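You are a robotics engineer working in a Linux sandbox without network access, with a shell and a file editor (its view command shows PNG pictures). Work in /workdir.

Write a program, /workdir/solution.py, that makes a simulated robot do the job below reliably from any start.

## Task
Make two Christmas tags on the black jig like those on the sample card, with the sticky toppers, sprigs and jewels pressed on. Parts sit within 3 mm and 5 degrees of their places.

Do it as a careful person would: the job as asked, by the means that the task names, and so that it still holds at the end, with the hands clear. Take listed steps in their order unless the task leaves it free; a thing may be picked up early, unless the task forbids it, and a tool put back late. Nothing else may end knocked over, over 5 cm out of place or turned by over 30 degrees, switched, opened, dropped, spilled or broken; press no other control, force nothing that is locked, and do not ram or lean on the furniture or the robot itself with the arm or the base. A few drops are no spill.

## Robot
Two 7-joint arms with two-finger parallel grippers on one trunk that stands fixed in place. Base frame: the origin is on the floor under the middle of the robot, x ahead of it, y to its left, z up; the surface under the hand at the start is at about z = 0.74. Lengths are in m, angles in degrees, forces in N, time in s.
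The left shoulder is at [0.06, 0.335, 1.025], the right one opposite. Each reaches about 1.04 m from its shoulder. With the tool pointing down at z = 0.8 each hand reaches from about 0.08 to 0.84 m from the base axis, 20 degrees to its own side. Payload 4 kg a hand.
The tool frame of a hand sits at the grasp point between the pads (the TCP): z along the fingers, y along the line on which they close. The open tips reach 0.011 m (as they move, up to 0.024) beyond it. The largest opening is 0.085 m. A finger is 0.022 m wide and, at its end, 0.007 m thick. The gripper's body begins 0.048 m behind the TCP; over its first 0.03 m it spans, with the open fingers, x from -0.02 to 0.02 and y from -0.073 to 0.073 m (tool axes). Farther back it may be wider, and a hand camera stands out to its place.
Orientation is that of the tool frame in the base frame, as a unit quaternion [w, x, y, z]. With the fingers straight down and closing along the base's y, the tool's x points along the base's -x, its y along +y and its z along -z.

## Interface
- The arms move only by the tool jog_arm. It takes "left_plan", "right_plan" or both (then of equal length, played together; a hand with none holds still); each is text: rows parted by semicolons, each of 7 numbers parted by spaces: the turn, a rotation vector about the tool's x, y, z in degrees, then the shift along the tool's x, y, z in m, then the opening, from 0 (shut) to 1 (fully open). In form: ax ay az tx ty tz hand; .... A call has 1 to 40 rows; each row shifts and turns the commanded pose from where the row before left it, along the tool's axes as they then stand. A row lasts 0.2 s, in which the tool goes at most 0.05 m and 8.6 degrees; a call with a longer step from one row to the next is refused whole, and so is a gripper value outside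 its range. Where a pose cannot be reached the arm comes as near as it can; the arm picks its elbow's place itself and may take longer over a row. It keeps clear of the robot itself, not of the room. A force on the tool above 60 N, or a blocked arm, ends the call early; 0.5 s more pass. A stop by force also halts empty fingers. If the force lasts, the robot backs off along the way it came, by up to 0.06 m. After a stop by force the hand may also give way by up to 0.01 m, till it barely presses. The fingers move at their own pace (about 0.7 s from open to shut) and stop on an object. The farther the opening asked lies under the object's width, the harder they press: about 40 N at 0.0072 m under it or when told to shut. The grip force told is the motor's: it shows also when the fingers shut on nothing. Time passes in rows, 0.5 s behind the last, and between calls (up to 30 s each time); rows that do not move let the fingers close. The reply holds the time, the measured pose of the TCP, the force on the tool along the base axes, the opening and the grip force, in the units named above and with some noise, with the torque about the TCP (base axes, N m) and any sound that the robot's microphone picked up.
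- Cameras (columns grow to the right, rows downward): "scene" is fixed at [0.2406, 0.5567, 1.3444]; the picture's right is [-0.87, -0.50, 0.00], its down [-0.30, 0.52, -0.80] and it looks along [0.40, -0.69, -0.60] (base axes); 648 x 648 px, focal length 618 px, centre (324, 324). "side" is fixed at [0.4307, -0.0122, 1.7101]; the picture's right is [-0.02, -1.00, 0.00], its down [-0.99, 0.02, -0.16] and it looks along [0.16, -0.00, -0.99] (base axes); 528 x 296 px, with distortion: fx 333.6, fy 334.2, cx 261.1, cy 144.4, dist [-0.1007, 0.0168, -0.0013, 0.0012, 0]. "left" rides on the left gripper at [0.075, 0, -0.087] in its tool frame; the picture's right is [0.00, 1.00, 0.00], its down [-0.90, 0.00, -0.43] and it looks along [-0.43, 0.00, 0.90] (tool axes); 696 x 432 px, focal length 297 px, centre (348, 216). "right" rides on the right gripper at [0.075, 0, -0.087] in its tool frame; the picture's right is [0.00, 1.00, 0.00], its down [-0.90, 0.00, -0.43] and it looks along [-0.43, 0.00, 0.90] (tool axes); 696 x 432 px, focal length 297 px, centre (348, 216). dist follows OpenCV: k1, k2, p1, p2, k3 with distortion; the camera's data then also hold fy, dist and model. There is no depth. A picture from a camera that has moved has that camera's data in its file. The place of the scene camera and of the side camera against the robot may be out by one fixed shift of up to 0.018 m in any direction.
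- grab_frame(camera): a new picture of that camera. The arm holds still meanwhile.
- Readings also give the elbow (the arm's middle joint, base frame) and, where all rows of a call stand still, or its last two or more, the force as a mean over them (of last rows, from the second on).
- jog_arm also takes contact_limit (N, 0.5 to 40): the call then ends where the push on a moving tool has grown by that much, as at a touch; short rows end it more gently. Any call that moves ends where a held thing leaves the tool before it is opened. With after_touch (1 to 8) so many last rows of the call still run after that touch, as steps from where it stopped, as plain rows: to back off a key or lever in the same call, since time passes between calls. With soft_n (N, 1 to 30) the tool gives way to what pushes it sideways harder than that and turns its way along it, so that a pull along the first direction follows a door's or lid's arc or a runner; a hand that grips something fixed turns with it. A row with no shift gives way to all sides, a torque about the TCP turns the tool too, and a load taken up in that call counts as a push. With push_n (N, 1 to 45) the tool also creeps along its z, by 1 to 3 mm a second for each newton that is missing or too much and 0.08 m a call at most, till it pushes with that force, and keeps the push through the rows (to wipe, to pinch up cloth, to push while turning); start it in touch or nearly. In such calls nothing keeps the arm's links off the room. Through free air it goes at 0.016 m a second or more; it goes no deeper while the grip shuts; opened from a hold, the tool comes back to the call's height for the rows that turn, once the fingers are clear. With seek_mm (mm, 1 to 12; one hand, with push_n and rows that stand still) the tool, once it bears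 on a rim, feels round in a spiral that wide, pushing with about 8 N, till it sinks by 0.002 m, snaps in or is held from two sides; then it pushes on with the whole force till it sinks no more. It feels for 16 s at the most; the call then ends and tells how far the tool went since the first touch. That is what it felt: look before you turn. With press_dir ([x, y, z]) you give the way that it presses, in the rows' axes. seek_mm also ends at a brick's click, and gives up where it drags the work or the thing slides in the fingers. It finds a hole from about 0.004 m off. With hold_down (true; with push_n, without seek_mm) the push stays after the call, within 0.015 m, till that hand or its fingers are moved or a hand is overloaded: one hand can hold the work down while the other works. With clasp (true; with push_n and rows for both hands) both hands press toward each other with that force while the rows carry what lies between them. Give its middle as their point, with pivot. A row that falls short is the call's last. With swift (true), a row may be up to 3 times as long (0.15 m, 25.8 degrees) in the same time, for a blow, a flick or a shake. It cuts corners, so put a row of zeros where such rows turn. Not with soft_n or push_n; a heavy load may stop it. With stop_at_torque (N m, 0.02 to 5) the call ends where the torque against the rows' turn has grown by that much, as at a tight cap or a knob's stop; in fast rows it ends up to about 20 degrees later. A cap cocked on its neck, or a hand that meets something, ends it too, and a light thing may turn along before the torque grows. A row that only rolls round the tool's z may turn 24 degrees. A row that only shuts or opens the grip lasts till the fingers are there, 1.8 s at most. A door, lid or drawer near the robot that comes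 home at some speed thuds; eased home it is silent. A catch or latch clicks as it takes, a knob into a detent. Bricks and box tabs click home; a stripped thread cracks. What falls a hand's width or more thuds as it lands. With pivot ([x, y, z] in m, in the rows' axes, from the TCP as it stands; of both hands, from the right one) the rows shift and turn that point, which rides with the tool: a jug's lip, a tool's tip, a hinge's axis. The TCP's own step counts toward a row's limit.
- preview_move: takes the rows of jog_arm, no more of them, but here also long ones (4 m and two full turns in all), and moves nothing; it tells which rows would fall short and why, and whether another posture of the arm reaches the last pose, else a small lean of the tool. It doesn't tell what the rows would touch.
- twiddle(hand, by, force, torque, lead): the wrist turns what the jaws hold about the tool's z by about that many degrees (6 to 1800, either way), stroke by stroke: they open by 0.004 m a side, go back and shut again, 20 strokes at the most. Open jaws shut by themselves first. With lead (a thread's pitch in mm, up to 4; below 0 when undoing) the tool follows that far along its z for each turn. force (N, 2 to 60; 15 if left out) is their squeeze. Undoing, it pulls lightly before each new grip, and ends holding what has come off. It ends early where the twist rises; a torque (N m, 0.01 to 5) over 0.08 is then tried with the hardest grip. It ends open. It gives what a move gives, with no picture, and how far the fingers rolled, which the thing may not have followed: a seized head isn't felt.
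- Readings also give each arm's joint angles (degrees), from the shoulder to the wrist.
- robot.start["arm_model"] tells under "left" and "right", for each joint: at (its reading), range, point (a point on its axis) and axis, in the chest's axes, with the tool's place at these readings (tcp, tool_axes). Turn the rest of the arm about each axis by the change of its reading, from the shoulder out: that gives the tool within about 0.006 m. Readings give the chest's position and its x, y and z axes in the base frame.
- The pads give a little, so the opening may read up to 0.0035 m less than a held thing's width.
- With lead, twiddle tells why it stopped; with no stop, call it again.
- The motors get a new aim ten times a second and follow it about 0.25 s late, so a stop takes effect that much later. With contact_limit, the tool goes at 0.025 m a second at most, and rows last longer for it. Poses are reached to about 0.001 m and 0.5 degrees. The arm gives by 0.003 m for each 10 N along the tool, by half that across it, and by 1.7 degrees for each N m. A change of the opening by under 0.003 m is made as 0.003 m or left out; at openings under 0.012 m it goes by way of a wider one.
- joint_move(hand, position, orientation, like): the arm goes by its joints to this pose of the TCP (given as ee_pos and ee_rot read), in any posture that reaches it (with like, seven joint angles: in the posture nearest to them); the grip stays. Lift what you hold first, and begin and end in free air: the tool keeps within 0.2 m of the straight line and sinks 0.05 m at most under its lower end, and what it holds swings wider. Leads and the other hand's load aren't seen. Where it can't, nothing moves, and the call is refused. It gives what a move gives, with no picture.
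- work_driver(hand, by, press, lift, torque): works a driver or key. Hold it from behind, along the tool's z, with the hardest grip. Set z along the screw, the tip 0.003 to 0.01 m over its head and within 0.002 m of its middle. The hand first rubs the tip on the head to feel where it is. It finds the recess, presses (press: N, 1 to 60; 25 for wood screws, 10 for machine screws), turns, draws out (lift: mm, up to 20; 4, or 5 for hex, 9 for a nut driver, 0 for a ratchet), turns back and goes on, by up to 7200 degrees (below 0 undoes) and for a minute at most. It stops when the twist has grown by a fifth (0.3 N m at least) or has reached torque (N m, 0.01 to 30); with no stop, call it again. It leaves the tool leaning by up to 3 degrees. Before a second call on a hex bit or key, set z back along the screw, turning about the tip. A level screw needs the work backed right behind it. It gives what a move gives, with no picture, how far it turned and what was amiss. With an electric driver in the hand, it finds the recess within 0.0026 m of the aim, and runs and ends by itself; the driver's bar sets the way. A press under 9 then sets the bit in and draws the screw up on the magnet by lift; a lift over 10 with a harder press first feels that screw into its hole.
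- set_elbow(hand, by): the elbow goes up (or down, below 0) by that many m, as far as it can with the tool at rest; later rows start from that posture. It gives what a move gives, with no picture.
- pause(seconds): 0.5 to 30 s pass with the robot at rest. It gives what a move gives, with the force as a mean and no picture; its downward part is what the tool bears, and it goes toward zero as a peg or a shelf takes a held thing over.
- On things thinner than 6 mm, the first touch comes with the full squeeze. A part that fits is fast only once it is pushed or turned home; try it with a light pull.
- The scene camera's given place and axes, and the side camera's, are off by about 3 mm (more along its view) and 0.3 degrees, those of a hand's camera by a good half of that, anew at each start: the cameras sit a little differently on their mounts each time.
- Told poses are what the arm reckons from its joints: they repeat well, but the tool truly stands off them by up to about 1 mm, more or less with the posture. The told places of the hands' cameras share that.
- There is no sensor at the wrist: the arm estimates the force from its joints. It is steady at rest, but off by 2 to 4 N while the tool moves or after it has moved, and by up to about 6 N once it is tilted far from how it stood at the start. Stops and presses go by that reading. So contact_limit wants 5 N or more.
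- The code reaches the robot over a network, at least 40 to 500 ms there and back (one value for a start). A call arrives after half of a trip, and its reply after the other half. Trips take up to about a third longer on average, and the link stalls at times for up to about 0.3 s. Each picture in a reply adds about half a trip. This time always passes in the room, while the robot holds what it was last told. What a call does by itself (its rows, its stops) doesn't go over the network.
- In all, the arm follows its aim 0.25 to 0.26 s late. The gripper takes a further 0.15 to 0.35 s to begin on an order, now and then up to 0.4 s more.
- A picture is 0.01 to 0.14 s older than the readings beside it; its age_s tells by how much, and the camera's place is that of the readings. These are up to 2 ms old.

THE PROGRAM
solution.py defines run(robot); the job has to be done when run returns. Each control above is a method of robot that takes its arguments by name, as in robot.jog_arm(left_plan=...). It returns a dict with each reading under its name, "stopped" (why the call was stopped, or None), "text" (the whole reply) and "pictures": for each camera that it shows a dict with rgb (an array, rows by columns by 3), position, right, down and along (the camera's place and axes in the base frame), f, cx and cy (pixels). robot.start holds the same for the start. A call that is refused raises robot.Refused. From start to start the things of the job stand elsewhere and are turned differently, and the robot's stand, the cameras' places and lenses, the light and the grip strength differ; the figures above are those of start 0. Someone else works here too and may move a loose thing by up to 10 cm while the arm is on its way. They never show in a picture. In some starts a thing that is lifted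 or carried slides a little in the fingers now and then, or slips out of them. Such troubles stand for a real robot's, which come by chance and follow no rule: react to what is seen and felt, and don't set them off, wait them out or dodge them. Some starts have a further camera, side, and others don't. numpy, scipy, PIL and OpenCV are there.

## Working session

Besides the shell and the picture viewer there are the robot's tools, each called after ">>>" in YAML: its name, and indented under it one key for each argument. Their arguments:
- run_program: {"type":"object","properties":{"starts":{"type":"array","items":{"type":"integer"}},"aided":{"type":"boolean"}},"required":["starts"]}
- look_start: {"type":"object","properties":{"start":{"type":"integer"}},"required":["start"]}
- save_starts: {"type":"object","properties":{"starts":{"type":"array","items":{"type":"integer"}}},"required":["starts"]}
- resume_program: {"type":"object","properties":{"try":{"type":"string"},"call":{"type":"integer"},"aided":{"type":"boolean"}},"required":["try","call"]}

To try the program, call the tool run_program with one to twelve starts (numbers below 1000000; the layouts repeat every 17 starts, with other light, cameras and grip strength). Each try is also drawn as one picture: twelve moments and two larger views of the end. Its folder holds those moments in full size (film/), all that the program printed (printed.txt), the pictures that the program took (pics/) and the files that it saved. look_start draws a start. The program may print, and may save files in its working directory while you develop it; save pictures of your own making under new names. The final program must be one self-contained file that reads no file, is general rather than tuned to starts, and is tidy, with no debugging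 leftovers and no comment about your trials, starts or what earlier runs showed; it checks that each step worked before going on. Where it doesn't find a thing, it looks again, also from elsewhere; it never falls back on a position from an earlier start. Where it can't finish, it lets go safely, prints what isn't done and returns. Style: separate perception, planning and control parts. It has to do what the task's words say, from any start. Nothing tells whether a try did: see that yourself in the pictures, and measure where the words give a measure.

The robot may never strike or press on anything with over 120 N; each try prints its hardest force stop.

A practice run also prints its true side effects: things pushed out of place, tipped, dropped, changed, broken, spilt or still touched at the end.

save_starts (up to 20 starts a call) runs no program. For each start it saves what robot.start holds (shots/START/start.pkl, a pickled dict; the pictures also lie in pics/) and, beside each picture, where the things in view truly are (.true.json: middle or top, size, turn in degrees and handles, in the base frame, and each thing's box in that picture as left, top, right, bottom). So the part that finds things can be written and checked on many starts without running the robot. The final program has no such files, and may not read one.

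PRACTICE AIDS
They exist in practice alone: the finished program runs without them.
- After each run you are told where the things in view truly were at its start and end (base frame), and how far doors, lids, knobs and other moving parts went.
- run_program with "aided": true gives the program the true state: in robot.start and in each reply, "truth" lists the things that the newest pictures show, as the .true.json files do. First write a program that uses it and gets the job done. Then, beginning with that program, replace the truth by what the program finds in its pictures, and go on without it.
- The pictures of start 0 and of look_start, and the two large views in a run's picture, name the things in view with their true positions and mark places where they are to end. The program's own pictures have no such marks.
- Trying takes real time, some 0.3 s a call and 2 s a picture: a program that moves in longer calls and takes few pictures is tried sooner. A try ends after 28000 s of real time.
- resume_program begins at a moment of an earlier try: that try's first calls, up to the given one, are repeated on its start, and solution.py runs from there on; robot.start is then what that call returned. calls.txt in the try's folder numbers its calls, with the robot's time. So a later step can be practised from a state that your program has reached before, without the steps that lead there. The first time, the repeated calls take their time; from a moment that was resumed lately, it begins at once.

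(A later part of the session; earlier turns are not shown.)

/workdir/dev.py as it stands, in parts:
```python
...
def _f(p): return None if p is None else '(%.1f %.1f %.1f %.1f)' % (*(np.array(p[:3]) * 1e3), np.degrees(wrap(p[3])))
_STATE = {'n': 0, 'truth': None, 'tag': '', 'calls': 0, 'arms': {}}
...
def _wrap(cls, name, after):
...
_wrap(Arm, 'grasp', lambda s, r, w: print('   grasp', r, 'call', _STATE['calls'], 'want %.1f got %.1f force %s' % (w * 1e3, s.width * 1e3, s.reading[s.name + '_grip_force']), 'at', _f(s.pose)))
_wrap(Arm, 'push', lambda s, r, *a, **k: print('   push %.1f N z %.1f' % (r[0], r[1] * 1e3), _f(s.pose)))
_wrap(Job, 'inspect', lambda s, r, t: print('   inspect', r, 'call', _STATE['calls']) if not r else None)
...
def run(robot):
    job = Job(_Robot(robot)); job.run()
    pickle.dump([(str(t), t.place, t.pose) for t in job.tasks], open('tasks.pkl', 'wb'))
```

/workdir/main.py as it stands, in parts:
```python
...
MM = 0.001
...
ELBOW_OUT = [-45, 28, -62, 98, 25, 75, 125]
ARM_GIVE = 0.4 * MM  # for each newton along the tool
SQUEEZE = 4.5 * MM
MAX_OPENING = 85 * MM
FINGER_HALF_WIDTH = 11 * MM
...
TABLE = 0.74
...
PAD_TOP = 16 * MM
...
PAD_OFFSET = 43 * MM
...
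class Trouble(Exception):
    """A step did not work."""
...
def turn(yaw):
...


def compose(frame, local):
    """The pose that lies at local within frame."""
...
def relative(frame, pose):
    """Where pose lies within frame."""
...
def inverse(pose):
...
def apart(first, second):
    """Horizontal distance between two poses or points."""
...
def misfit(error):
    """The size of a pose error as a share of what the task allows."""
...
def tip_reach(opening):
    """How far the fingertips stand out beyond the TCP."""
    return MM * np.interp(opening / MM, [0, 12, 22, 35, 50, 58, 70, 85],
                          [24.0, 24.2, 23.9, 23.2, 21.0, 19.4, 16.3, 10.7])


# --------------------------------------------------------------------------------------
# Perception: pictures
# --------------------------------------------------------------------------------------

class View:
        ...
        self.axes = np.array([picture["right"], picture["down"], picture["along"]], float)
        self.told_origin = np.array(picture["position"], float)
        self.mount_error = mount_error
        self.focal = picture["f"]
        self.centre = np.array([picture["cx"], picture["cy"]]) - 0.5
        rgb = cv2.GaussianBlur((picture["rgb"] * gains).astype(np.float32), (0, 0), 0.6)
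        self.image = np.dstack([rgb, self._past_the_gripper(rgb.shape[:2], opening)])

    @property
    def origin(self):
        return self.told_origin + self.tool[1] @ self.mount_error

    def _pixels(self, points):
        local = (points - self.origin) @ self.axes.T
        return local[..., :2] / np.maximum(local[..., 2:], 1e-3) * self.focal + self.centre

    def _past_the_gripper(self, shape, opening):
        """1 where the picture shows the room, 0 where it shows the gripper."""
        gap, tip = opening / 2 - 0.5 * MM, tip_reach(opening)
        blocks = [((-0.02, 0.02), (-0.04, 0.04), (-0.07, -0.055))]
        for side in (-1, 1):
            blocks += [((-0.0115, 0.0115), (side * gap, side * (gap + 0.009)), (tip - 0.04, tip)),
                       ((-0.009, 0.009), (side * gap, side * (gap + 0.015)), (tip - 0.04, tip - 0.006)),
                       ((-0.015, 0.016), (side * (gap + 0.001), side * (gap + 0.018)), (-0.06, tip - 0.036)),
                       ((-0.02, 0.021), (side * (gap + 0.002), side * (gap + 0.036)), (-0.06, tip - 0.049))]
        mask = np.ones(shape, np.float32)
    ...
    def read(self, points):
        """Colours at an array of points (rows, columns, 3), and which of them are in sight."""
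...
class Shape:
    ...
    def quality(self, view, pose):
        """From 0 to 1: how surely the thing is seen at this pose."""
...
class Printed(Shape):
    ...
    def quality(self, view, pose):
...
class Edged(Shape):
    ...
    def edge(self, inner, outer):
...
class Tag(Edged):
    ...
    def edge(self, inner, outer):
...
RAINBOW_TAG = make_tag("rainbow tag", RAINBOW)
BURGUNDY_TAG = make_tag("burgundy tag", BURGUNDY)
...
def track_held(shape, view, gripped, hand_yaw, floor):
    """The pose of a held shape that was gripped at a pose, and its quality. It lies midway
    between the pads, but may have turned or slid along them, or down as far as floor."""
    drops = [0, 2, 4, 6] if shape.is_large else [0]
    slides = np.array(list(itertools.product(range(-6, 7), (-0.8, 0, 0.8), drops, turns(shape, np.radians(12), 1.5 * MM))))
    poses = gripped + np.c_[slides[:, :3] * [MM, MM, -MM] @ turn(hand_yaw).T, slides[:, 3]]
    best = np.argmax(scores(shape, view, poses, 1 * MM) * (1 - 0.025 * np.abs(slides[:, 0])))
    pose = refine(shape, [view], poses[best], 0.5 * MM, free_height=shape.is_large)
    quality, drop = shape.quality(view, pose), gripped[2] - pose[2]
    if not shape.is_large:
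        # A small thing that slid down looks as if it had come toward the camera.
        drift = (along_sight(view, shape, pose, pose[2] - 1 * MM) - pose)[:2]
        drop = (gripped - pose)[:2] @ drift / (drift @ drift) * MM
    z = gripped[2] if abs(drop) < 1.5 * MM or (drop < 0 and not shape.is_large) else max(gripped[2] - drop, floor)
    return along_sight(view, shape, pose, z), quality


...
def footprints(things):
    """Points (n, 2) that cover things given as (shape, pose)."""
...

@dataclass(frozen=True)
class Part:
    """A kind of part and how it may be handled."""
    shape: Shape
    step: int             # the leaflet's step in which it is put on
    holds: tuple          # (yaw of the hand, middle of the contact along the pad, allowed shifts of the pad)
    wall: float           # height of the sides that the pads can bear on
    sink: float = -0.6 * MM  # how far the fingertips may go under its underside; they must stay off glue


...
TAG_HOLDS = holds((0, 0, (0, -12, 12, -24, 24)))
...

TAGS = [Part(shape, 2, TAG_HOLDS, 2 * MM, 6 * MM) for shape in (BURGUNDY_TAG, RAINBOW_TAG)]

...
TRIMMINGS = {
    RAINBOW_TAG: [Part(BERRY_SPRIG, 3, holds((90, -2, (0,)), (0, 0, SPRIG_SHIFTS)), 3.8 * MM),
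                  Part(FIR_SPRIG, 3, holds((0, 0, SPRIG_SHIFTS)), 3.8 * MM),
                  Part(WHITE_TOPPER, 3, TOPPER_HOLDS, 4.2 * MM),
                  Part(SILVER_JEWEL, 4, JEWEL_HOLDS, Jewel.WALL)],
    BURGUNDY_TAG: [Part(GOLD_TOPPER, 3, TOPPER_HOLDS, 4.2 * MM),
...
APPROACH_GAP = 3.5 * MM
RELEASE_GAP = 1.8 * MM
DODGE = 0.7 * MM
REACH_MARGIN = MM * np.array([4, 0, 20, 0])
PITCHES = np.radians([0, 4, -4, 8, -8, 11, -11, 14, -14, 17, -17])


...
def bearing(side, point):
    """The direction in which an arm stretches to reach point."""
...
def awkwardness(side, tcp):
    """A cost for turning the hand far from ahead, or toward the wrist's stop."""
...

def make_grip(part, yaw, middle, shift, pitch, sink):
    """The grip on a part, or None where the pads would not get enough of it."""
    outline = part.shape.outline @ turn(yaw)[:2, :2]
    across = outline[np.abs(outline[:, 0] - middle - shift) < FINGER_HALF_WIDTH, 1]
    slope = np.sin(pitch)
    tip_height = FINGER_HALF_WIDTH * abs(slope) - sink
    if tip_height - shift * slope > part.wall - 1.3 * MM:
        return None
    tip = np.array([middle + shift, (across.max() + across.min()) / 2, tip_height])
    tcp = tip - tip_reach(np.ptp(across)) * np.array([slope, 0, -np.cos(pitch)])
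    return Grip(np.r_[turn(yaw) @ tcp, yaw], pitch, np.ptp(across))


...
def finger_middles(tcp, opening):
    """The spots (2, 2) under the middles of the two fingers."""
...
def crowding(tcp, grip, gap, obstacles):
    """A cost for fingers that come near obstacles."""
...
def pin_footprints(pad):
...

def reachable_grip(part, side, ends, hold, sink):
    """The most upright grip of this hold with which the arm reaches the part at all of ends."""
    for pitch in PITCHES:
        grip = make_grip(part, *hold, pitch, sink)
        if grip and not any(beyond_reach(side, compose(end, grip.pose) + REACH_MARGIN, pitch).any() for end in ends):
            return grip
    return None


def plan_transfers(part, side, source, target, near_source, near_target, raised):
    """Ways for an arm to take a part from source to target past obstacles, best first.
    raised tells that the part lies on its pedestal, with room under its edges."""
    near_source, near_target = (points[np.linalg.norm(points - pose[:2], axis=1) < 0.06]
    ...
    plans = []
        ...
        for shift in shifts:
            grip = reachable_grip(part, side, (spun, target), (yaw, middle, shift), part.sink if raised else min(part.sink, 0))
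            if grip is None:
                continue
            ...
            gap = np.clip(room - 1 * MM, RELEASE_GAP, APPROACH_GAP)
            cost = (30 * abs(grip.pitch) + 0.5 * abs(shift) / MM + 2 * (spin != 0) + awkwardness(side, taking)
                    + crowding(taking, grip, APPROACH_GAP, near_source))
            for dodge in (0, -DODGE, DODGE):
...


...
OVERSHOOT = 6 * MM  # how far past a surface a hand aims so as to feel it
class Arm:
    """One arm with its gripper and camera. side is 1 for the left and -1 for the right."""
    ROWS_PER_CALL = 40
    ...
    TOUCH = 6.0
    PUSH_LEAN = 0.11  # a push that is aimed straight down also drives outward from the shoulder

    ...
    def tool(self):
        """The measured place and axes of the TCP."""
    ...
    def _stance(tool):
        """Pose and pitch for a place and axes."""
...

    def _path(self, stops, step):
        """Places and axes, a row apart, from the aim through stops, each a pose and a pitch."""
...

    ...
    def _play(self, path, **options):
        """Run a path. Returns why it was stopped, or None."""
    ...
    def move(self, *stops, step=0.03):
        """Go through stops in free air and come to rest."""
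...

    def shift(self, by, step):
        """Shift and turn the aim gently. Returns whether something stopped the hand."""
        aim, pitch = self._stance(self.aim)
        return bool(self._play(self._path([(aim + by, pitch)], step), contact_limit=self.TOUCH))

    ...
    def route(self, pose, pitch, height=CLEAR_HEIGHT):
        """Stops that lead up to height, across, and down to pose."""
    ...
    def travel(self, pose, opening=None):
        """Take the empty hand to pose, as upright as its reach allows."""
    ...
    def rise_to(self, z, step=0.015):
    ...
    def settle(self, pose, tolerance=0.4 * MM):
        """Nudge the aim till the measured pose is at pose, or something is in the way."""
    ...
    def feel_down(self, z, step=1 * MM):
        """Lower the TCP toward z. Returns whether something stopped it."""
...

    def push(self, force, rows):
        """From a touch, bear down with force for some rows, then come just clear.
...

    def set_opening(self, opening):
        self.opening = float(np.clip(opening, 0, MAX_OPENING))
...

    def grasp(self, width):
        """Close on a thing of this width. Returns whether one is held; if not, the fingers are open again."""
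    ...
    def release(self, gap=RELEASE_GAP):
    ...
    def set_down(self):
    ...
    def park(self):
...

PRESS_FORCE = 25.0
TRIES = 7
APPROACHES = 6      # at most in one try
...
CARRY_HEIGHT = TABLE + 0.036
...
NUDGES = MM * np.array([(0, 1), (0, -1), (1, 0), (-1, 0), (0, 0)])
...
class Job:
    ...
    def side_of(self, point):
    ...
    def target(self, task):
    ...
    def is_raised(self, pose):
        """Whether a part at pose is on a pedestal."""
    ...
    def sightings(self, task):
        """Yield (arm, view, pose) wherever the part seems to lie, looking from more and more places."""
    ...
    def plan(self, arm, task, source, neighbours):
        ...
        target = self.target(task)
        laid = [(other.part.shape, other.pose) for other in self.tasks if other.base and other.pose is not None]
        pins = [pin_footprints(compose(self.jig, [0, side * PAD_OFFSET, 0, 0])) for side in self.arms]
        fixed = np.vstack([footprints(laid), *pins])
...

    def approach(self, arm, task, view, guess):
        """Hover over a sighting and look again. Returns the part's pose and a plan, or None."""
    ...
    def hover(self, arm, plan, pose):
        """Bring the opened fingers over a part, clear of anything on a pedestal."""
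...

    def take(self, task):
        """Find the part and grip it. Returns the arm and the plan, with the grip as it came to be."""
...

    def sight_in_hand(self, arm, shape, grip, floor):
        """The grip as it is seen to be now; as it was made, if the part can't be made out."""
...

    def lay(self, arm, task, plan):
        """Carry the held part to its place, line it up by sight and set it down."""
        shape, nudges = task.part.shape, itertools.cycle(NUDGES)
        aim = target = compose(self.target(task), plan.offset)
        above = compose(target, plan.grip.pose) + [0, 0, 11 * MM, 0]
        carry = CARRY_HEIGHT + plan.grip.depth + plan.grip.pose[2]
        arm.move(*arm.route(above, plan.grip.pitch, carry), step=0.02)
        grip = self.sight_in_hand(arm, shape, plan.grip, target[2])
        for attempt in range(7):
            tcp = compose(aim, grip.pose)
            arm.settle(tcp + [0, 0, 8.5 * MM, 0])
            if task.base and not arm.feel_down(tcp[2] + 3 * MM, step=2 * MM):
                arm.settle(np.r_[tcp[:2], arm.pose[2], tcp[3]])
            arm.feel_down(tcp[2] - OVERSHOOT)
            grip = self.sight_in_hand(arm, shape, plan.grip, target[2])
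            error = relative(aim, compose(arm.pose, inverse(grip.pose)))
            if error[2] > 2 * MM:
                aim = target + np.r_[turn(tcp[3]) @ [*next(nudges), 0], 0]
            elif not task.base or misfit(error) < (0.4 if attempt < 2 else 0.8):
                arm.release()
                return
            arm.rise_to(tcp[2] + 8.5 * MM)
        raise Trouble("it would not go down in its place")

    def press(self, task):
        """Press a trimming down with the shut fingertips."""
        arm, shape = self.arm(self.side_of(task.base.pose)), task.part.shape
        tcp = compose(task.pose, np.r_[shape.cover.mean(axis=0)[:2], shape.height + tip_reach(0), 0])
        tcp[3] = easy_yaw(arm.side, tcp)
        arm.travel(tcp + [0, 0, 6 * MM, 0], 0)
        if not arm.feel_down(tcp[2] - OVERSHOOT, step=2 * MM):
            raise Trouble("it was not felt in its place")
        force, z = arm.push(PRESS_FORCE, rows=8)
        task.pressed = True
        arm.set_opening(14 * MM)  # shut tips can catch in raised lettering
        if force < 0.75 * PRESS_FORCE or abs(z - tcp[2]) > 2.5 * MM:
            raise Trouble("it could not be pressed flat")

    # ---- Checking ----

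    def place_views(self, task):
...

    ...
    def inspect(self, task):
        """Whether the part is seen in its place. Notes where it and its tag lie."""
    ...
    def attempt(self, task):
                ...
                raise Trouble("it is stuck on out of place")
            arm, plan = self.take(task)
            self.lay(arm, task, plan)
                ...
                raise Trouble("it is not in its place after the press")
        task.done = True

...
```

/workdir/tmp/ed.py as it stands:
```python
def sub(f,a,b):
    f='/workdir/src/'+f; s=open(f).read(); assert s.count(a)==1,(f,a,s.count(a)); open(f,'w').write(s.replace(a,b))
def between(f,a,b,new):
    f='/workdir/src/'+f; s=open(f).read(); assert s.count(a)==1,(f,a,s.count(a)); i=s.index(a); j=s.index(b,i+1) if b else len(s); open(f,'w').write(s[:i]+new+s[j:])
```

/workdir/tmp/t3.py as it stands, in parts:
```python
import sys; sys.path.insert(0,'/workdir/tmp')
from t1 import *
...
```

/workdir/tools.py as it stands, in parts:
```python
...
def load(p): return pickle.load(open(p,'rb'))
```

```bash
cd /workdir && cp -r src tmp/src_v3 && cat > tmp/e1.py <<'EOF'
import sys; sys.path.insert(0,'/workdir/tmp')
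from ed import *
# head
sub('a_head.py','ARM_GIVE = 0.4 * MM  # for each newton along the tool\n','')
sub('a_head.py','''[24.0, 24.2, 23.9, 23.2, 21.0, 19.4, 16.3, 10.7])
''','''[24.0, 24.2, 23.9, 23.2, 21.0, 19.4, 16.3, 10.7])


def tip_drop(opening, pitch):
    """How far the fingertips' lowest corner lies under the TCP."""
    return tip_reach(opening) * np.cos(pitch) + FINGER_HALF_WIDTH * abs(np.sin(pitch))
''')
# planning
sub('d_planning.py','''    step: int             # the leaflet's step in which it is put on
    holds: tuple          # (yaw of the hand, middle of the contact along the pad, allowed shifts of the pad)
    wall: float           # height of the sides that the pads can bear on
    sink: float = -0.6 * MM  # how far the fingertips may go under its underside; they must stay off glue
''','''    step: int     # the leaflet's step in which it is put on
    holds: tuple  # (yaw of the hand, middle of the contact along the pad, allowed shifts of the pad)
    wall: float   # height of the sides that the pads can bear on
    clearance: float = 1.1 * MM  # of the fingertips over its underside, to keep them off the glue
''')
sub('d_planning.py','TAGS = [Part(shape, 2, TAG_HOLDS, 2 * MM, 6 * MM)','TAGS = [Part(shape, 2, TAG_HOLDS, 2 * MM, -6 * MM)')
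sub('d_planning.py','''DODGE = 0.7 * MM
''','''DODGE = 0.7 * MM
LEAST_OVERLAP = 1.4 * MM   # of a pad and the side that it bears on
PEDESTAL_ROOM = 6 * MM     # for the fingertips under the edge of a part on its pedestal
''')
sub('d_planning.py','PITCHES = np.radians([0, 4, -4, 8, -8, 11, -11, 14, -14, 17, -17])','PITCHES = np.radians([0, *(sign * size for size in (3, 6, 9, 12, 15, 18, 21, 24) for sign in (1, -1))])')
between('d_planning.py','''    @property
    def depth(self):''','''

@dataclass
class Transfer''','''    @property
    def clearance(self):
        """The height of the fingertips' lowest corner over the thing's underside."""
        return self.pose[2] - tip_drop(self.width, self.pitch)

    @property
    def depth(self):
        """How far the fingertips stand out under the thing."""
        return max(-self.clearance, 0)
''')
between('d_planning.py','def make_grip(','''    tip = np.array([middle''','''def make_grip(part, yaw, middle, shift, pitch, room):
    """The grip on a part with this much room under it, or None where the pads would not get enough of it."""
    outline = part.shape.outline @ turn(yaw)[:2, :2]
    across = outline[np.abs(outline[:, 0] - middle - shift) < FINGER_HALF_WIDTH, 1]
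    slope = np.sin(pitch)
    highest = part.wall - LEAST_OVERLAP + shift * slope - FINGER_HALF_WIDTH * abs(slope)
    if highest < -room:
        return None
    tip_height = np.clip(part.clearance, -room, highest) + FINGER_HALF_WIDTH * abs(slope)
''')
sub('d_planning.py','def reachable_grip(part, side, ends, hold, sink):','def reachable_grip(part, side, ends, hold, room):')
sub('d_planning.py','grip = make_grip(part, *hold, pitch, sink)','grip = make_grip(part, *hold, pitch, room)')
sub('d_planning.py','(yaw, middle, shift), part.sink if raised else min(part.sink, 0))','(yaw, middle, shift), PEDESTAL_ROOM * raised)')
sub('d_planning.py','''            cost = (30 * abs(grip.pitch) + 0.5 * abs(shift) / MM + 2 * (spin != 0) + awkwardness(side, taking)
                    + crowding(taking, grip, APPROACH_GAP, near_source))''','''            cost = (30 * abs(grip.pitch) + 0.5 * abs(shift) / MM + 5 * max(part.clearance - grip.clearance, 0) / MM
                    + 2 * (spin != 0) + awkwardness(side, taking) + crowding(taking, grip, APPROACH_GAP, near_source))''')
# control
sub('e_control.py','''    def _path(self, stops, step):''','''    @property
    def tip_height(self):
        pose, pitch = self._stance(self.tool)
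        return pose[2] - tip_drop(self.width, pitch)

    def _path(self, stops, step):''')
sub('e_control.py','''    def shift(self, by, step):
        """Shift and turn the aim gently. Returns whether something stopped the hand."""
        aim, pitch = self._stance(self.aim)
        return bool(self._play(self._path([(aim + by, pitch)], step), contact_limit=self.TOUCH))''','''    def shift(self, by, step, force=TOUCH):
        """Shift and turn the aim gently. Returns whether this force stopped the hand."""
        aim, pitch = self._stance(self.aim)
        return bool(self._play(self._path([(aim + by, pitch)], step), contact_limit=force))''')
between('e_control.py','    def push(self, force, rows):','    def set_opening','''    def bear_down(self, force):
        """From a touch, push slowly up to force and ease off again. Returns whether it was reached."""
        way = np.r_[turn(bearing(self.side, self.pose)) @ [-self.PUSH_LEAN, 0, -1], 0]
        if self.shift(force * self.GIVE * way, 0.6 * MM, force):
            return True
        self.shift(-force * self.GIVE * way, 2 * MM, force)
        return False

''')
sub('e_control.py','''    PUSH_LEAN = 0.11''','''    GIVE = 1.3 * MM   # the aim runs ahead of the tool by less than this for each newton
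    PUSH_LEAN = 0.11''')
# job
sub('f_job.py','PRESS_FORCE = 25.0\n','PRESS_FORCE = 13.0\n')
sub('f_job.py','''        laid = [(other.part.shape, other.pose) for other in self.tasks if other.base and other.pose is not None]''','''        laid = [(other.part.shape, other.pose) for other in self.tasks
                if other.base and other.pose is not None and other is not task]''')
between('f_job.py','    def take(self, task):','    def sight_in_hand','''    def find(self, task):
        """An arm that has seen the part from close by, the part's pose, and a plan for it."""
        for arm, view, guess in itertools.islice(self.sightings(task), APPROACHES):
            found = self.approach(arm, task, view, guess)
            if found:
                return arm, *found
        task.tries += 2
        raise Trouble("it was not found within reach")

    def seize(self, arm, task, pose, plan):
        """Grip the part that lies at pose. The plan's grip becomes the grip as it came to be."""
        grip, raised = plan.grip, self.is_raised(pose)
        if raised and task.part.shape.symmetry == 1:
            self.board_yaw[arm.side] = pose[3]
        self.hover(arm, plan, pose)
        task.left_at = pose = pose + [0, 0, 0, plan.spin]
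        tcp = compose(pose, grip.pose)
        arm.feel_down(tcp[2] + grip.depth + task.part.shape.height + 4 * MM, step=4 * MM)
        arm.settle(np.r_[tcp[:2], arm.pose[2], tcp[3]], 0.6 * MM)
        if raised:
            stopped = arm.feel_down(tcp[2], step=2 * MM)
            excess = (arm.pose[2] - tcp[2]) * stopped
        else:
            stopped = arm.feel_down(tcp[2] - OVERSHOOT)
            excess = arm.tip_height - pose[2]
            if stopped and excess > -2.5 * MM:
                pose[2], tcp[2] = pose[2] + excess, tcp[2] + excess
        if excess > 2.2 * MM:
            task.snags += (finger_middles(arm.pose, arm.width),)
            raise Trouble("the fingers met something on the way down")
        if raised or task.base:
            arm.settle(tcp, 0.5 * MM)
        if not arm.grasp(grip.width):
            raise Trouble("the fingers did not close on it")
        grip.pose = relative(pose, arm.pose)

''')
between('f_job.py','    def lay(self, arm, task, plan):','    # ---- Checking ----','''    def lay(self, arm, task, plan):
        """Carry the held part to its place, line it up by sight and lower it till it touches."""
        shape, nudges = task.part.shape, itertools.cycle(NUDGES)
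        aim = target = compose(self.target(task), plan.offset)
        stand_off = plan.grip.depth if task.base else 0  # beside a pad there is room for the fingertips
        above = compose(target, plan.grip.pose) + [0, 0, stand_off + 11 * MM, 0]
        carry = CARRY_HEIGHT + plan.grip.depth + plan.grip.pose[2]
        arm.move(*arm.route(above, plan.grip.pitch, carry), step=0.02)
        grip = self.sight_in_hand(arm, shape, plan.grip, target[2])
        for _ in range(7):
            tcp = compose(aim, grip.pose) + [0, 0, stand_off, 0]
            arm.settle(tcp + [0, 0, 8.5 * MM, 0])
            if task.base and not arm.feel_down(tcp[2] + 3 * MM, step=2 * MM):
                arm.settle(np.r_[tcp[:2], arm.pose[2], tcp[3]])
            arm.feel_down(tcp[2] - OVERSHOOT)
            grip = self.sight_in_hand(arm, shape, plan.grip, target[2])
            error = relative(aim, compose(arm.pose, inverse(grip.pose)))
            if error[2] < stand_off + 2 * MM:
                if task.base and misfit(error) > 0.6:
                    tcp = compose(aim, grip.pose)
                    arm.settle(np.r_[tcp[:2], arm.pose[2], tcp[3]])
                return
            aim = target + np.r_[turn(tcp[3]) @ [*next(nudges), 0], 0]
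            arm.rise_to(tcp[2] + 8.5 * MM)
        raise Trouble("it would not go down in its place")

    def press(self, arm, task):
        """Press a held trimming onto its tag, unless the fingertips would take the load."""
        if arm.tip_height > self.target(task)[2] + 0.5 * MM:
            task.pressed = arm.bear_down(PRESS_FORCE)

    def put_on(self, task):
        arm, pose, plan = self.find(task)
        self.seize(arm, task, pose, plan)
        self.lay(arm, task, plan)
        if task.base:
            self.press(arm, task)
        arm.release()
        task.left_at = arm.pose

    def press_anew(self, task):
        """Grip a trimming that lies in its place, clear of its tag, and press it on."""
        arm = self.arm(self.side_of(task.base.pose))
        plan = self.plan(arm, task, task.pose, footprints([]))
        if plan is None:
            raise Trouble("it can't be gripped in its place")
        self.seize(arm, task, task.pose, plan)
        self.press(arm, task)
        arm.release()

''')
between('f_job.py','''            arm, plan = self.take(task)''','''        task.done = True''','''            self.put_on(task)
            if not self.inspect(task):
                raise Trouble("it is not in its place")
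        if task.base and not task.pressed:
            self.press_anew(task)
            if not (self.inspect(task) and task.pressed):
                raise Trouble("it is not pressed on in its place")
''')
sub('c_models.py','''    quality, drop = shape.quality(view, pose), gripped[2] - pose[2]
''','''    quality, drop = shape.quality(view, pose), gripped[2] - pose[2]
    if not shape.is_large:
        across = turn(hand_yaw)[:, 1]
        off_middle = (pose - gripped)[:3] @ across
        pose[:3] -= across * (off_middle - np.clip(off_middle, -0.5 * MM, 0.5 * MM))
''')
sub('c_models.py','''        pose[:3] -= across * (off_middle - np.clip(off_middle, -0.5 * MM, 0.5 * MM))
    if not shape.is_large:
''','''        pose[:3] -= across * (off_middle - np.clip(off_middle, -0.5 * MM, 0.5 * MM))
''')
EOF
python3 tmp/e1.py && python3 - <<'EOF'
s=open('/workdir/dev.py').read()
s=s.replace("""_wrap(Arm, 'push', lambda s, r, *a, **k: print('   push %.1f N z %.1f' % (r[0], r[1] * 1e3), _f(s.pose)))""",
"""_press = Job.press
def _press2(s, arm, task):
    p0, c0 = arm.pose, arm.tip_height - s.target(task)[2]; _press(s, arm, task)
    print('   press', task.pressed, 'clear %.1f -> %.1f' % (c0 * 1e3, (arm.tip_height - s.target(task)[2]) * 1e3), 'moved', _f(arm.pose - p0), arm.reading[arm.name + '_wrist_force'])
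Job.press = _press2
_wrap(Job, 'seize', lambda s, r, a, t, p, plan: print('   seized clear %.1f pitch %.0f' % (plan.grip.clearance * 1e3, np.degrees(plan.grip.pitch))))""")
s=s.replace("""    pickle.dump([(str(t), t.place, t.pose) for t in job.tasks], open('tasks.pkl', 'wb'))""","""    pickle.dump([(str(t), t.place, t.pose) for t in job.tasks], open('tasks.pkl', 'wb'))
    print('END t', max(a.reading['clock'] for a in job.arms.values()), 'cpu %.0f' % _time.process_time(), 'call', _STATE['calls'])
    if robot.start.get('truth') is not None: final_check(job)
def final_check(job):
    \"\"\"Measure the placed parts against the sample's true layout, then stand each tag on edge.\"\"\"
    robot, arms = job.robot._r, job.arms
    SAMPLE = {'gold joy': [(-4.2, .3, -1.2)], 'gold jewel': [(31.2, 14.1, 0), (-29, -17.2, 0), (-40.9, 6.1, 0)], 'white joy': [(-4.2, 0, 0)], 'berry': [(-40.8, 8.3, 0)], 'fir sprig': [(30.7, 3.2, 8.2)], 'silver jewel': [(-30.8, -18, 0)]}
    Arm.feel_down = _feel
    for task in job.tasks:
        if task.base or not task.done: continue
        side = job.side_of(task.pose); arm = job.arm(side); pose = task.pose
        def state():
            ts = robot.grab_frame(camera=arm.name)['truth']
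            tag = min((t for t in ts if 'thick' in t['name']), key=lambda t: np.linalg.norm(np.array(t['centre']) - arm.tool[0]))
            return tag, [t for t in ts if any(k in t['name'] for k in SAMPLE) and np.linalg.norm(np.array(t['centre']) - tag['centre']) < .05]
        tcp = np.r_[pose[:2], .756 - .005 + tip_reach(.058), pose[3]]
        arm.travel(tcp + [0, 0, .04, 0], .066); tag, before = state()
        tp = lambda t: np.r_[t['centre'], np.radians(t['yaw'] + 90)]
        out = []
        for t in before:
            r = relative(tp(tag), tp(t)); key = [k for k in SAMPLE if k in t['name']][0]
            w = min(SAMPLE[key], key=lambda w: apart(w, r * 1e3))
            out.append('%s %.1f%s%s' % (key[:6], apart(w, r * 1e3), '' if 'jewel' in key else '/%.0f' % (np.degrees(r[3]) - w[2]), ' TILT%d' % t['tilt'] if t['tilt'] > 1 else ''))
        print('FINAL', tag['name'], 'z', tag['foot_top_z'], ', '.join(out))
        arm.feel_down(tcp[2], step=.003); arm.settle(tcp, .0007); arm.grasp(.058)
        try:
            arm.move((tcp + [0, 0, .02, 0], 0), step=.004)
            arm.move((np.array([.55, side * .2, .95, 0]), 0), step=.02)
            arm.move((np.array([.62, side * .2, .95, 0]), np.radians(80)), step=.02)
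            arm.reading = robot.pause(seconds=1); tag, after = state()
            print('BONDS', tag['name'], 'tilt', tag['tilt'], 'kept %d of %d' % (len(after), len(before)), [] if len(after) == len(before) else [(t['name'], round(1e3 * np.linalg.norm(np.array(t['centre']) - tag['centre']))) for t in after])
            arm.move((np.array([.55, side * .2, .95, 0]), 0), step=.02)
            arm.move((np.array([.40, side * .15, .80, 0]), 0), step=.02); arm.set_down(); arm.release()
        except Trouble as e: print('BONDS test broke off:', e); arm.release()
        arm.park()""")
open('/workdir/dev.py','w').write(s)
EOF
./build.sh dev.py && cat > tmp/p3.py <<'EOF'
import sys; sys.path.insert(0,'/workdir')
from main import *
import time
jig=np.array([.66,-.0,TABLE,0]); 
for part,src,tg,side in [(TRIMMINGS[BURGUNDY_TAG][1],(.822,-.116),(-.0409,.0061),-1),(TRIMMINGS[BURGUNDY_TAG][1],(.85,-.10),(-.0409,.0061),-1),(TRIMMINGS[BURGUNDY_TAG][1],(.76,-.116),(.031,.014),-1),(TRIMMINGS[RAINBOW_TAG][1],(.84,.10),(.031,.003),1),(TRIMMINGS[RAINBOW_TAG][0],(.79,.10),(-.041,.008),1),(TAGS[0],(.80,-.18),(0,0),-1)]:
    pad=compose(jig,[0,side*PAD_OFFSET,PAD_TOP,0]); t=time.time()
    pl=plan_transfers(part,side,np.r_[src,.762,.1],compose(pad,[*tg,.002,0]),pin_footprints(pad),pin_footprints(pad),True)
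    for p in pl[:2]: print(part.shape.name,src,(p.grip.pose[:3]*1e3).round(1),np.degrees(p.grip.pose[3]).round(),'pitch',np.degrees(p.grip.pitch).round(),'clear %.1f'%(p.grip.clearance*1e3),'%.1fs'%(time.time()-t))
EOF
./py tmp/p3.py
```

```text
gold jewel (0.822, -0.116) [-2.3  0.  26.3] 0.0 pitch 15.0 clear 0.1 2.6s
gold jewel (0.822, -0.116) [-2.2 -0.4 26.3] 9.0 pitch 15.0 clear 0.1 2.6s
gold jewel (0.85, -0.1) [-2.7  0.  26.6] 0.0 pitch 21.0 clear 0.1 2.6s
gold jewel (0.85, -0.1) [-2.6 -0.4 26.6] 9.0 pitch 21.0 clear 0.1 2.6s
gold jewel (0.76, -0.116) [-2.4  0.8 26. ] -18.0 pitch 6.0 clear 0.8 2.2s
gold jewel (0.76, -0.116) [-7.3  0.  25.7] 0.0 pitch 3.0 clear 1.0 2.2s
fir sprig (0.84, 0.1) [-2.4  0.  26.3] 0.0 pitch 21.0 clear 0.6 0.0s
fir sprig (0.84, 0.1) [-2.4  0.  26.3] 0.0 pitch 21.0 clear 0.6 0.0s
berry sprig (0.79, 0.1) [ 1.2 -0.1 26. ] 0.0 pitch 12.0 clear 1.1 0.0s
berry sprig (0.79, 0.1) [ 1.2 -0.1 26. ] 0.0 pitch 12.0 clear 1.1 0.0s
burgundy tag (0.8, -0.18) [-3.   0.  14.9] 0.0 pitch 9.0 clear -6.0 0.0s
burgundy tag (0.8, -0.18) [-3.   0.  14.9] 0.0 pitch 9.0 clear -6.0 0.0s
```

>>> run_program:
  starts: [1,3]
  aided: true

```text
start 1: the program ran to its end; ended at 630 s after 380 calls; force stops 0; side effects: none; picture: runs/022_start1/film.png
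truly, at the start (base frame, m): thick rainbow tag middle [0.689, 0.242, 0.763], turned -90.0 degrees; white joy topper middle [0.539, 0.209, 0.765], turned -90.0 degrees; fir sprig middle [0.724, 0.171, 0.765], turned -90.0 degrees; berry sprig middle [0.669, 0.17, 0.765], turned -90.0 degrees; silver jewel middle [0.614, 0.169, 0.765], turned -90.0 degrees; thick burgundy tag middle [0.719, -0.196, 0.763], turned -81.0 degrees; gold joy topper middle [0.565, -0.188, 0.765], turned -81.0 degrees; gold jewel middle [0.741, -0.118, 0.765], turned -81.0 degrees; gold jewel middle [0.687, -0.127, 0.765], turned -81.0 degrees; gold jewel middle [0.633, -0.136, 0.765], turned -81.0 degrees; rainbow trimmings board middle [0.624, 0.209, 0.751], turned -90.0 degrees; burgundy trimmings board middle [0.649, -0.174, 0.751], turned -81.0 degrees; letter s block middle [0.595, -0.29, 0.752], turned -85.0 degrees; red album page middle [0.609, 0.38, 0.757], turned -90.0 degrees; letter r block middle [0.595, -0.355, 0.752], turned -88.0 degrees; letter x block middle [0.675, -0.29, 0.752], turned -93.0 degrees
truly, at the end (base frame, m): thick rainbow tag middle [0.402, 0.149, 0.741], turned -90.0 degrees; white joy topper middle [0.398, 0.149, 0.745], turned -90.0 degrees; fir sprig middle [0.432, 0.153, 0.744], turned -83.0 degrees; berry sprig middle [0.361, 0.158, 0.744], turned -90.0 degrees; silver jewel middle [0.371, 0.13, 0.745], turned 19.0 degrees; thick burgundy tag middle [0.402, -0.151, 0.741], turned -90.0 degrees; gold joy topper middle [0.476, -0.23, 0.742], turned -61.0 degrees; letter r block middle [0.595, -0.355, 0.752], turned -88.0 degrees; red album page middle [0.609, 0.38, 0.757], turned -90.0 degrees; letter s block middle [0.595, -0.29, 0.752],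 turned -85.0 degrees; red wedge middle [0.675, -0.355, 0.75], turned -90.0 degrees; type holder middle [0.655, -0.48, 0.748], turned -90.0 degrees; letter x block middle [0.675, -0.29, 0.752], turned -93.0 degrees; gold album cover middle [0.695, 0.38, 0.757], turned -90.0 degrees; rainbow trimmings board middle [0.624, 0.208, 0.751], turned -90.0 degrees; page rest middle [0.695, 0.38, 0.748], turned -90.0 degrees
t 0
      touch (to 777.6) (657.0 -4.2 783.2 -19.3) [-0.6, -1.6, 0.4]
      held v66 slide (0.6 0.1 0.0 0.0) abs (656.6 -3.9 757.6 -1.2) q 0.76 TRUE 657 -5 z758 yaw 0 tilt 0
   press False clear 0.4 -> 0.4 moved (0.0 0.0 0.0 0.0) [-0.6, -1.6, 0.4]
      track v67 burgundy tag rel (-1.1 -0.4 0.0 -1.0) abs (623.9 -17.3 756.0 -0.7) q 0.96 freez -0.7 TRUE 624 -18 z756 yaw -1 tilt 0
      track v67 gold jewel rel (0.9 0.1 0.0 0.0) abs (656.6 -3.5 758.0 -0.7) q 0.75 TRUE 657 -5 z758 yaw 0 tilt 0
      touch (to 777.3) (661.0 -7.1 782.1 -45.5) [-2.0, -1.3, 0.4]
   grasp True call 315 want 11.8 got 11.5 force 16.7 at (661.1 -7.8 783.1 -45.5)
   seized clear 0.9 pitch 0
   press True clear 0.9 -> 1.0 moved (-0.1 -0.4 0.1 -0.0) [-1.7, -0.9, 0.5]
      track v68 burgundy tag rel (-0.9 -0.5 0.0 -0.9) abs (624.1 -17.5 756.0 -0.7) q 0.91 freez -0.9 TRUE 624 -18 z756 yaw 0 tilt 0
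      track v68 gold jewel rel (0.4 0.3 0.0 0.0) abs (656.3 -3.4 758.0 -0.7) q 0.81 TRUE 657 -5 z758 yaw 0 tilt 0
== silver jewel on the rainbow tag try 1 (594.1 50.5 758.0 0.3) t 500.7 cpu 77 call 320
      tri (614.9 168.7 760.8 0.3) q ['1.00', '1.00']
   approach v71 (614.8 169.2 762.0 0.3) -> (614.3 168.6 762.0 0.3) grip (0.0 0.0 25.3 126.0) pitch 0 spin 252 off 0.7 gap 3.5 TRUE 614 168 z762 yaw 0 tilt 0
   grasp True call 334 want 11.9 got 11.5 force 16.7 at (614.1 168.7 787.7 18.1)
   seized clear 1.5 pitch 0
      held v72 slide (1.1 -0.1 0.0 0.0) abs (591.9 49.7 769.8 0.2) q 0.98 TRUE 592 49 z770 yaw 109 tilt 0
      touch (to 777.7) (594.7 48.6 783.1 126.0) [0.4, 0.1, 1.2]
      held v73 slide (0.4 -0.1 0.0 0.0) abs (594.5 49.2 757.4 0.2) q 0.95 TRUE 594 49 z758 yaw 108 tilt 0
   press True clear 0.9 -> 0.8 moved (-0.4 0.8 -0.1 0.0) [0.9, 0.5, 0.4]
      track v74 rainbow tag rel (-0.7 0.2 0.0 -0.2) abs (623.9 69.3 756.0 0.0) q 0.98 freez 1.0 TRUE 624 69 z756 yaw 0 tilt 0
      track v74 silver jewel rel (-0.0 -1.4 0.0 0.0) abs (593.3 49.8 758.0 0.0) q 0.85 TRUE 594 49 z758 yaw 109 tilt 0
Both tags are made.
END t 551.8 cpu 85 call 348
FINAL thick burgundy tag z [0.756, 0.758] gold j 1.8/1, gold j 2.1, gold j 1.0, gold j 1.3
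   grasp True call 352 want 58.0 got 57.6 force 19.4 at (623.7 -17.2 770.0 -0.5)
BONDS thick burgundy tag tilt 80 kept 1 of 4 [('gold jewel', 33)]
FINAL thick rainbow tag z [0.756, 0.758] white  1.0/0, fir sp 0.7/-1, berry 0.4/0, silver 2.2
   grasp True call 365 want 58.0 got 57.6 force 19.2 at (624.0 69.0 770.1 -0.1)
BONDS thick rainbow tag tilt 80 kept 4 of 4 []

start 3: the program ran to its end; ended at 663 s after 380 calls; force stops 0; side effects: none; picture: runs/022_start3/film.png
truly, at the start (base frame, m): thick rainbow tag middle [0.726, 0.254, 0.763], turned -86.0 degrees; white joy topper middle [0.579, 0.211, 0.765], turned -86.0 degrees; fir sprig middle [0.766, 0.184, 0.765], turned -86.0 degrees; berry sprig middle [0.711, 0.18, 0.765], turned -86.0 degrees; silver jewel middle [0.656, 0.176, 0.765], turned -86.0 degrees; thick burgundy tag middle [0.793, -0.191, 0.763], turned -85.0 degrees; gold joy topper middle [0.641, -0.172, 0.765], turned -85.0 degrees; gold jewel middle [0.822, -0.116, 0.765], turned -85.0 degrees; gold jewel middle [0.767, -0.121, 0.765], turned -85.0 degrees; gold jewel middle [0.712, -0.126, 0.765], turned -85.0 degrees; letter s block middle [0.595, -0.29, 0.752], turned -85.0 degrees; letter x block middle [0.675, -0.29, 0.752], turned -93.0 degrees; letter r block middle [0.595, -0.355, 0.752], turned -88.0 degrees; burgundy trimmings board middle [0.726, -0.164, 0.751], turned -85.0 degrees; red wedge middle [0.675, -0.355, 0.75], turned -90.0 degrees; rainbow trimmings board middle [0.664, 0.217, 0.751], turned -86.0 degrees
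truly, at the end (base frame, m): thick rainbow tag middle [0.402, 0.149, 0.741], turned -90.0 degrees; white joy topper middle [0.398, 0.149, 0.745], turned -90.0 degrees; fir sprig middle [0.432, 0.153, 0.744], turned -82.0 degrees; berry sprig middle [0.362, 0.157, 0.744], turned -89.0 degrees; thick burgundy tag middle [0.4, -0.15, 0.741], turned -90.0 degrees; gold joy topper middle [0.397, -0.149, 0.745], turned -90.0 degrees; gold jewel middle [0.596, -0.269, 0.743], turned -130.0 degrees; letter r block middle [0.595, -0.355, 0.752], turned -88.0 degrees; red album page middle [0.609, 0.38, 0.757], turned -90.0 degrees; letter s block middle [0.595, -0.29, 0.752], turned -85.0 degrees; red wedge middle [0.675, -0.355, 0.75], turned -90.0 degrees; type holder middle [0.655, -0.48, 0.748], turned -90.0 degrees; letter x block middle [0.675, -0.29, 0.752], turned -93.0 degrees; gold album cover middle [0.695, 0.38, 0.757], turned -90.0 degrees; page rest middle [0.695, 0.38, 0.748], turned -90.0 degrees; rainbow trimmings board middle [0.663, 0.218, 0.751], turned -86.0 degrees
4.1) q ['0.81', '0.78']
   approach v71 (712.3 -127.0 762.0 4.1) -> (712.2 -126.5 762.0 4.1) grip (0.0 0.0 25.3 -18.0) pitch 0 spin 0 off 0.0 gap 3.5 TRUE 712 -126 z762 yaw 5 tilt 0
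   grasp True call 302 want 11.9 got 11.6 force 18.7 at (712.1 -126.5 787.8 -13.9)
   seized clear 1.6 pitch 0
      held v72 slide (-0.1 0.3 0.0 0.0) abs (656.9 -3.0 767.5 0.4) q 0.78 TRUE 656 -3 z768 yaw 1 tilt 0
      touch (to 777.8) (657.7 -3.6 783.6 -17.6) [-0.2, -0.9, -0.1]
      held v73 slide (-0.3 0.2 0.0 0.0) abs (657.6 -3.3 757.8 0.4) q 0.82 TRUE 657 -3 z758 yaw 1 tilt 0
   press True clear 1.4 -> 1.3 moved (-0.1 0.4 -0.1 0.0) [0.0, -1.5, 0.2]
      track v74 burgundy tag rel (-0.2 -1.7 0.0 -0.2) abs (624.7 -19.4 756.0 0.0) q 0.96 freez -0.4 TRUE 624 -19 z756 yaw 0 tilt 0
      track v74 gold jewel rel (0.6 1.1 0.0 0.0) abs (656.9 -4.3 758.0 0.0) q 0.80 TRUE 656 -4 z758 yaw 1 tilt 0
== silver jewel on the rainbow tag try 1 (595.0 49.6 758.0 0.4) t 529.0 cpu 86 call 316
      tri (655.2 177.7 762.8 3.5) q ['1.00', '1.00']
   approach v77 (655.4 176.6 762.0 3.5) -> (655.2 177.9 762.0 3.5) grip (0.0 0.0 25.3 126.0) pitch 0 spin 216 off 0.7 gap 3.5 TRUE 656 177 z762 yaw 4 tilt 0
   grasp True call 330 want 11.9 got 11.6 force 18.5 at (655.5 177.7 787.0 -14.1)
   seized clear 0.8 pitch 0
      held v78 slide (1.3 0.5 0.0 0.0) abs (593.5 49.4 768.5 0.2) q 0.90 TRUE 594 50 z769 yaw 144 tilt 1
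      touch (to 777.0) (595.6 48.5 783.0 126.5) [-2.3, -0.2, -1.2]
      held v79 slide (1.2 0.4 0.0 0.0) abs (594.6 48.9 758.0 0.2) q 0.87 TRUE 595 49 z758 yaw 144 tilt 1
   press True clear 0.8 -> 0.6 moved (0.1 -0.1 -0.2 0.0) [-2.2, -0.4, -1.5]
      track v80 rainbow tag rel (0.8 0.4 0.0 0.7) abs (625.4 68.7 756.0 0.9) q 0.97 freez 0.6 TRUE 626 68 z756 yaw 1 tilt 0
      track v80 silver jewel rel (0.3 0.2 0.0 0.0) abs (595.5 50.3 758.0 0.9) q 1.00 TRUE 596 50 z758 yaw 144 tilt 0
Both tags are made.
END t 582.5 cpu 94 call 345
FINAL thick burgundy tag z [0.756, 0.758] gold j 1.4/1, gold j 0.1, gold j 1.6, gold j 1.2
   grasp True call 350 want 58.0 got 57.5 force 17.6 at (624.5 -18.9 770.3 0.0)
BONDS thick burgundy tag tilt 80 kept 3 of 4 [('gold joy topper', 5), ('gold jewel', 42), ('gold jewel', 35)]
FINAL thick rainbow tag z [0.756, 0.758] white  0.2/0, fir sp 0.7/-1, berry 1.0/0, silver 0.7
   grasp True call 364 want 58.0 got 58.1 force 18.3 at (624.9 69.0 770.1 0.8)
BONDS thick rainbow tag tilt 80 kept 3 of 4 [('white joy topper', 5), ('fir sprig', 31), ('berry sprig', 40)]
```

```bash
cd /workdir && for s in 1 3; do echo "--- $s"; grep -E "^==|press|seized|Trouble|: it|: the|STOP" runs/022_start$s/printed.txt | cut -c1-130; done
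```

```text
--- 1
== burgundy tag try 1 (625.0 -17.0 756.0 0.2) t 89.6 cpu 12 call 43
   seized clear -5.9 pitch 0
== rainbow tag try 1 (624.6 69.0 756.0 0.2) t 131.4 cpu 18 call 66
   seized clear -5.3 pitch 0
== gold topper on the burgundy tag try 1 (621.0 -16.7 758.0 -0.6) t 172.1 cpu 25 call 92
   seized clear 0.9 pitch 0
   press True clear 0.8 -> 0.4 moved (0.1 0.3 -0.4 0.3) [-0.8, -0.3, 1.9]
== berry sprig on the rainbow tag try 1 (583.8 77.5 758.0 0.2) t 215.8 cpu 32 call 121
   seized clear 1.2 pitch 0
   press True clear 1.0 -> 1.0 moved (0.1 -0.1 0.0 0.0) [0.1, -1.5, 1.6]
== fir sprig on the rainbow tag try 1 (655.5 72.7 758.0 8.2) t 260.9 cpu 39 call 153
   seized clear 1.3 pitch 0
   press True clear 1.4 -> 1.4 moved (0.1 -0.1 0.0 0.0) [0.7, -1.7, 1.0]
== white topper on the rainbow tag try 1 (620.3 69.0 758.0 0.4) t 301.8 cpu 45 call 183
   seized clear 1.1 pitch 0
   press True clear 1.1 -> 1.0 moved (-0.1 -0.1 -0.1 0.1) [0.0, -1.7, 0.6]
== gold jewel on the burgundy tag try 1 (584.4 -10.0 758.0 -0.3) t 341.9 cpu 52 call 212
   seized clear 1.2 pitch 0
   press False clear 0.3 -> 0.3 moved (0.0 0.0 0.0 0.0) [-0.7, -0.1, 0.2]
   seized clear 0.9 pitch 0
   press True clear 1.0 -> 1.0 moved (-0.6 -0.1 0.1 0.0) [-1.1, -1.2, 1.0]
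== gold jewel on the burgundy tag try 1 (595.5 -33.8 758.0 0.0) t 400.9 cpu 61 call 251
   seized clear 1.1 pitch 0
   press True clear 1.2 -> 1.0 moved (0.3 0.2 -0.1 -0.6) [-0.2, -1.6, 0.9]
== gold jewel on the burgundy tag try 1 (655.5 -3.8 758.0 -1.0) t 440.9 cpu 68 call 278
   seized clear 0.9 pitch 3
   press False clear 0.4 -> 0.4 moved (0.0 0.0 0.0 0.0) [-0.6, -1.6, 0.4]
   seized clear 0.9 pitch 0
   press True clear 0.9 -> 1.0 moved (-0.1 -0.4 0.1 -0.0) [-1.7, -0.9, 0.5]
== silver jewel on the rainbow tag try 1 (594.1 50.5 758.0 0.3) t 500.7 cpu 77 call 320
   seized clear 1.5 pitch 0
   press True clear 0.9 -> 0.8 moved (-0.4 0.8 -0.1 0.0) [0.9, 0.5, 0.4]
--- 3
== burgundy tag try 1 (624.9 -17.7 756.0 0.2) t 88.8 cpu 12 call 42
   seized clear -5.3 pitch 9
== rainbow tag try 1 (624.6 68.3 756.0 0.2) t 133.8 cpu 19 call 66
   seized clear -6.2 pitch 0
== gold topper on the burgundy tag try 1 (622.0 -17.7 758.0 -0.5) t 174.6 cpu 25 call 93
   seized clear 1.2 pitch 0
   press True clear 0.8 -> 0.8 moved (-1.0 -0.1 0.0 0.0) [-1.6, -0.6, 1.0]
== berry sprig on the rainbow tag try 1 (584.8 76.0 758.0 0.5) t 216.8 cpu 32 call 119
   seized clear 0.8 pitch 0
   press True clear 1.0 -> 0.9 moved (0.0 0.0 -0.1 0.1) [-1.0, 2.2, -0.8]
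== fir sprig on the rainbow tag try 1 (656.1 71.4 758.0 8.5) t 262.0 cpu 39 call 150
   seized clear 0.8 pitch 3
   press True clear 0.8 -> 0.8 moved (0.0 0.0 0.0 0.0) [-1.0, 2.0, -2.4]
== white topper on the rainbow tag try 1 (621.6 67.8 758.0 0.1) t 300.8 cpu 45 call 177
   seized clear 0.9 pitch 0
   press True clear 0.6 -> 0.5 moved (0.0 0.1 0.0 0.3) [-2.1, -0.9, -2.9]
== gold jewel on the burgundy tag try 1 (596.9 -35.6 758.0 0.6) t 339.7 cpu 52 call 204
   seized clear 3.0 pitch 15
      STOP call 221 t=370.5 [0.8126, -0.1139, 0.8036] stopped in row 2 (right hand): the held thing left the tool; the commanded p
gold jewel on the burgundy tag: it slipped from the fingers
== gold jewel on the burgundy tag try 2 (596.9 -35.6 758.0 0.6) t 372.7 cpu 61 call 223
   seized clear 0.7 pitch 6
   press False clear -0.1 -> -0.1 moved (0.0 0.0 0.0 0.0) [-0.6, -1.0, 7.1]
   seized clear 0.9 pitch 0
   press True clear 1.0 -> 0.6 moved (-0.1 0.0 -0.3 0.1) [-1.2, -0.9, 2.0]
== gold jewel on the burgundy tag try 1 (585.1 -12.3 758.0 0.2) t 445.2 cpu 71 call 266
   seized clear 0.9 pitch 15
   press True clear 0.6 -> 0.7 moved (0.1 0.1 0.1 0.0) [-0.9, -1.2, -0.3]
== gold jewel on the burgundy tag try 1 (656.9 -3.5 758.0 0.4) t 490.7 cpu 79 call 291
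   seized clear 1.6 pitch 0
   press True clear 1.4 -> 1.3 moved (-0.1 0.4 -0.1 0.0) [0.0, -1.5, 0.2]
== silver jewel on the rainbow tag try 1 (595.0 49.6 758.0 0.4) t 529.0 cpu 86 call 316
   seized clear 0.8 pitch 0
   press True clear 0.8 -> 0.6 moved (0.1 -0.1 -0.2 0.0) [-2.2, -0.4, -1.5]
```

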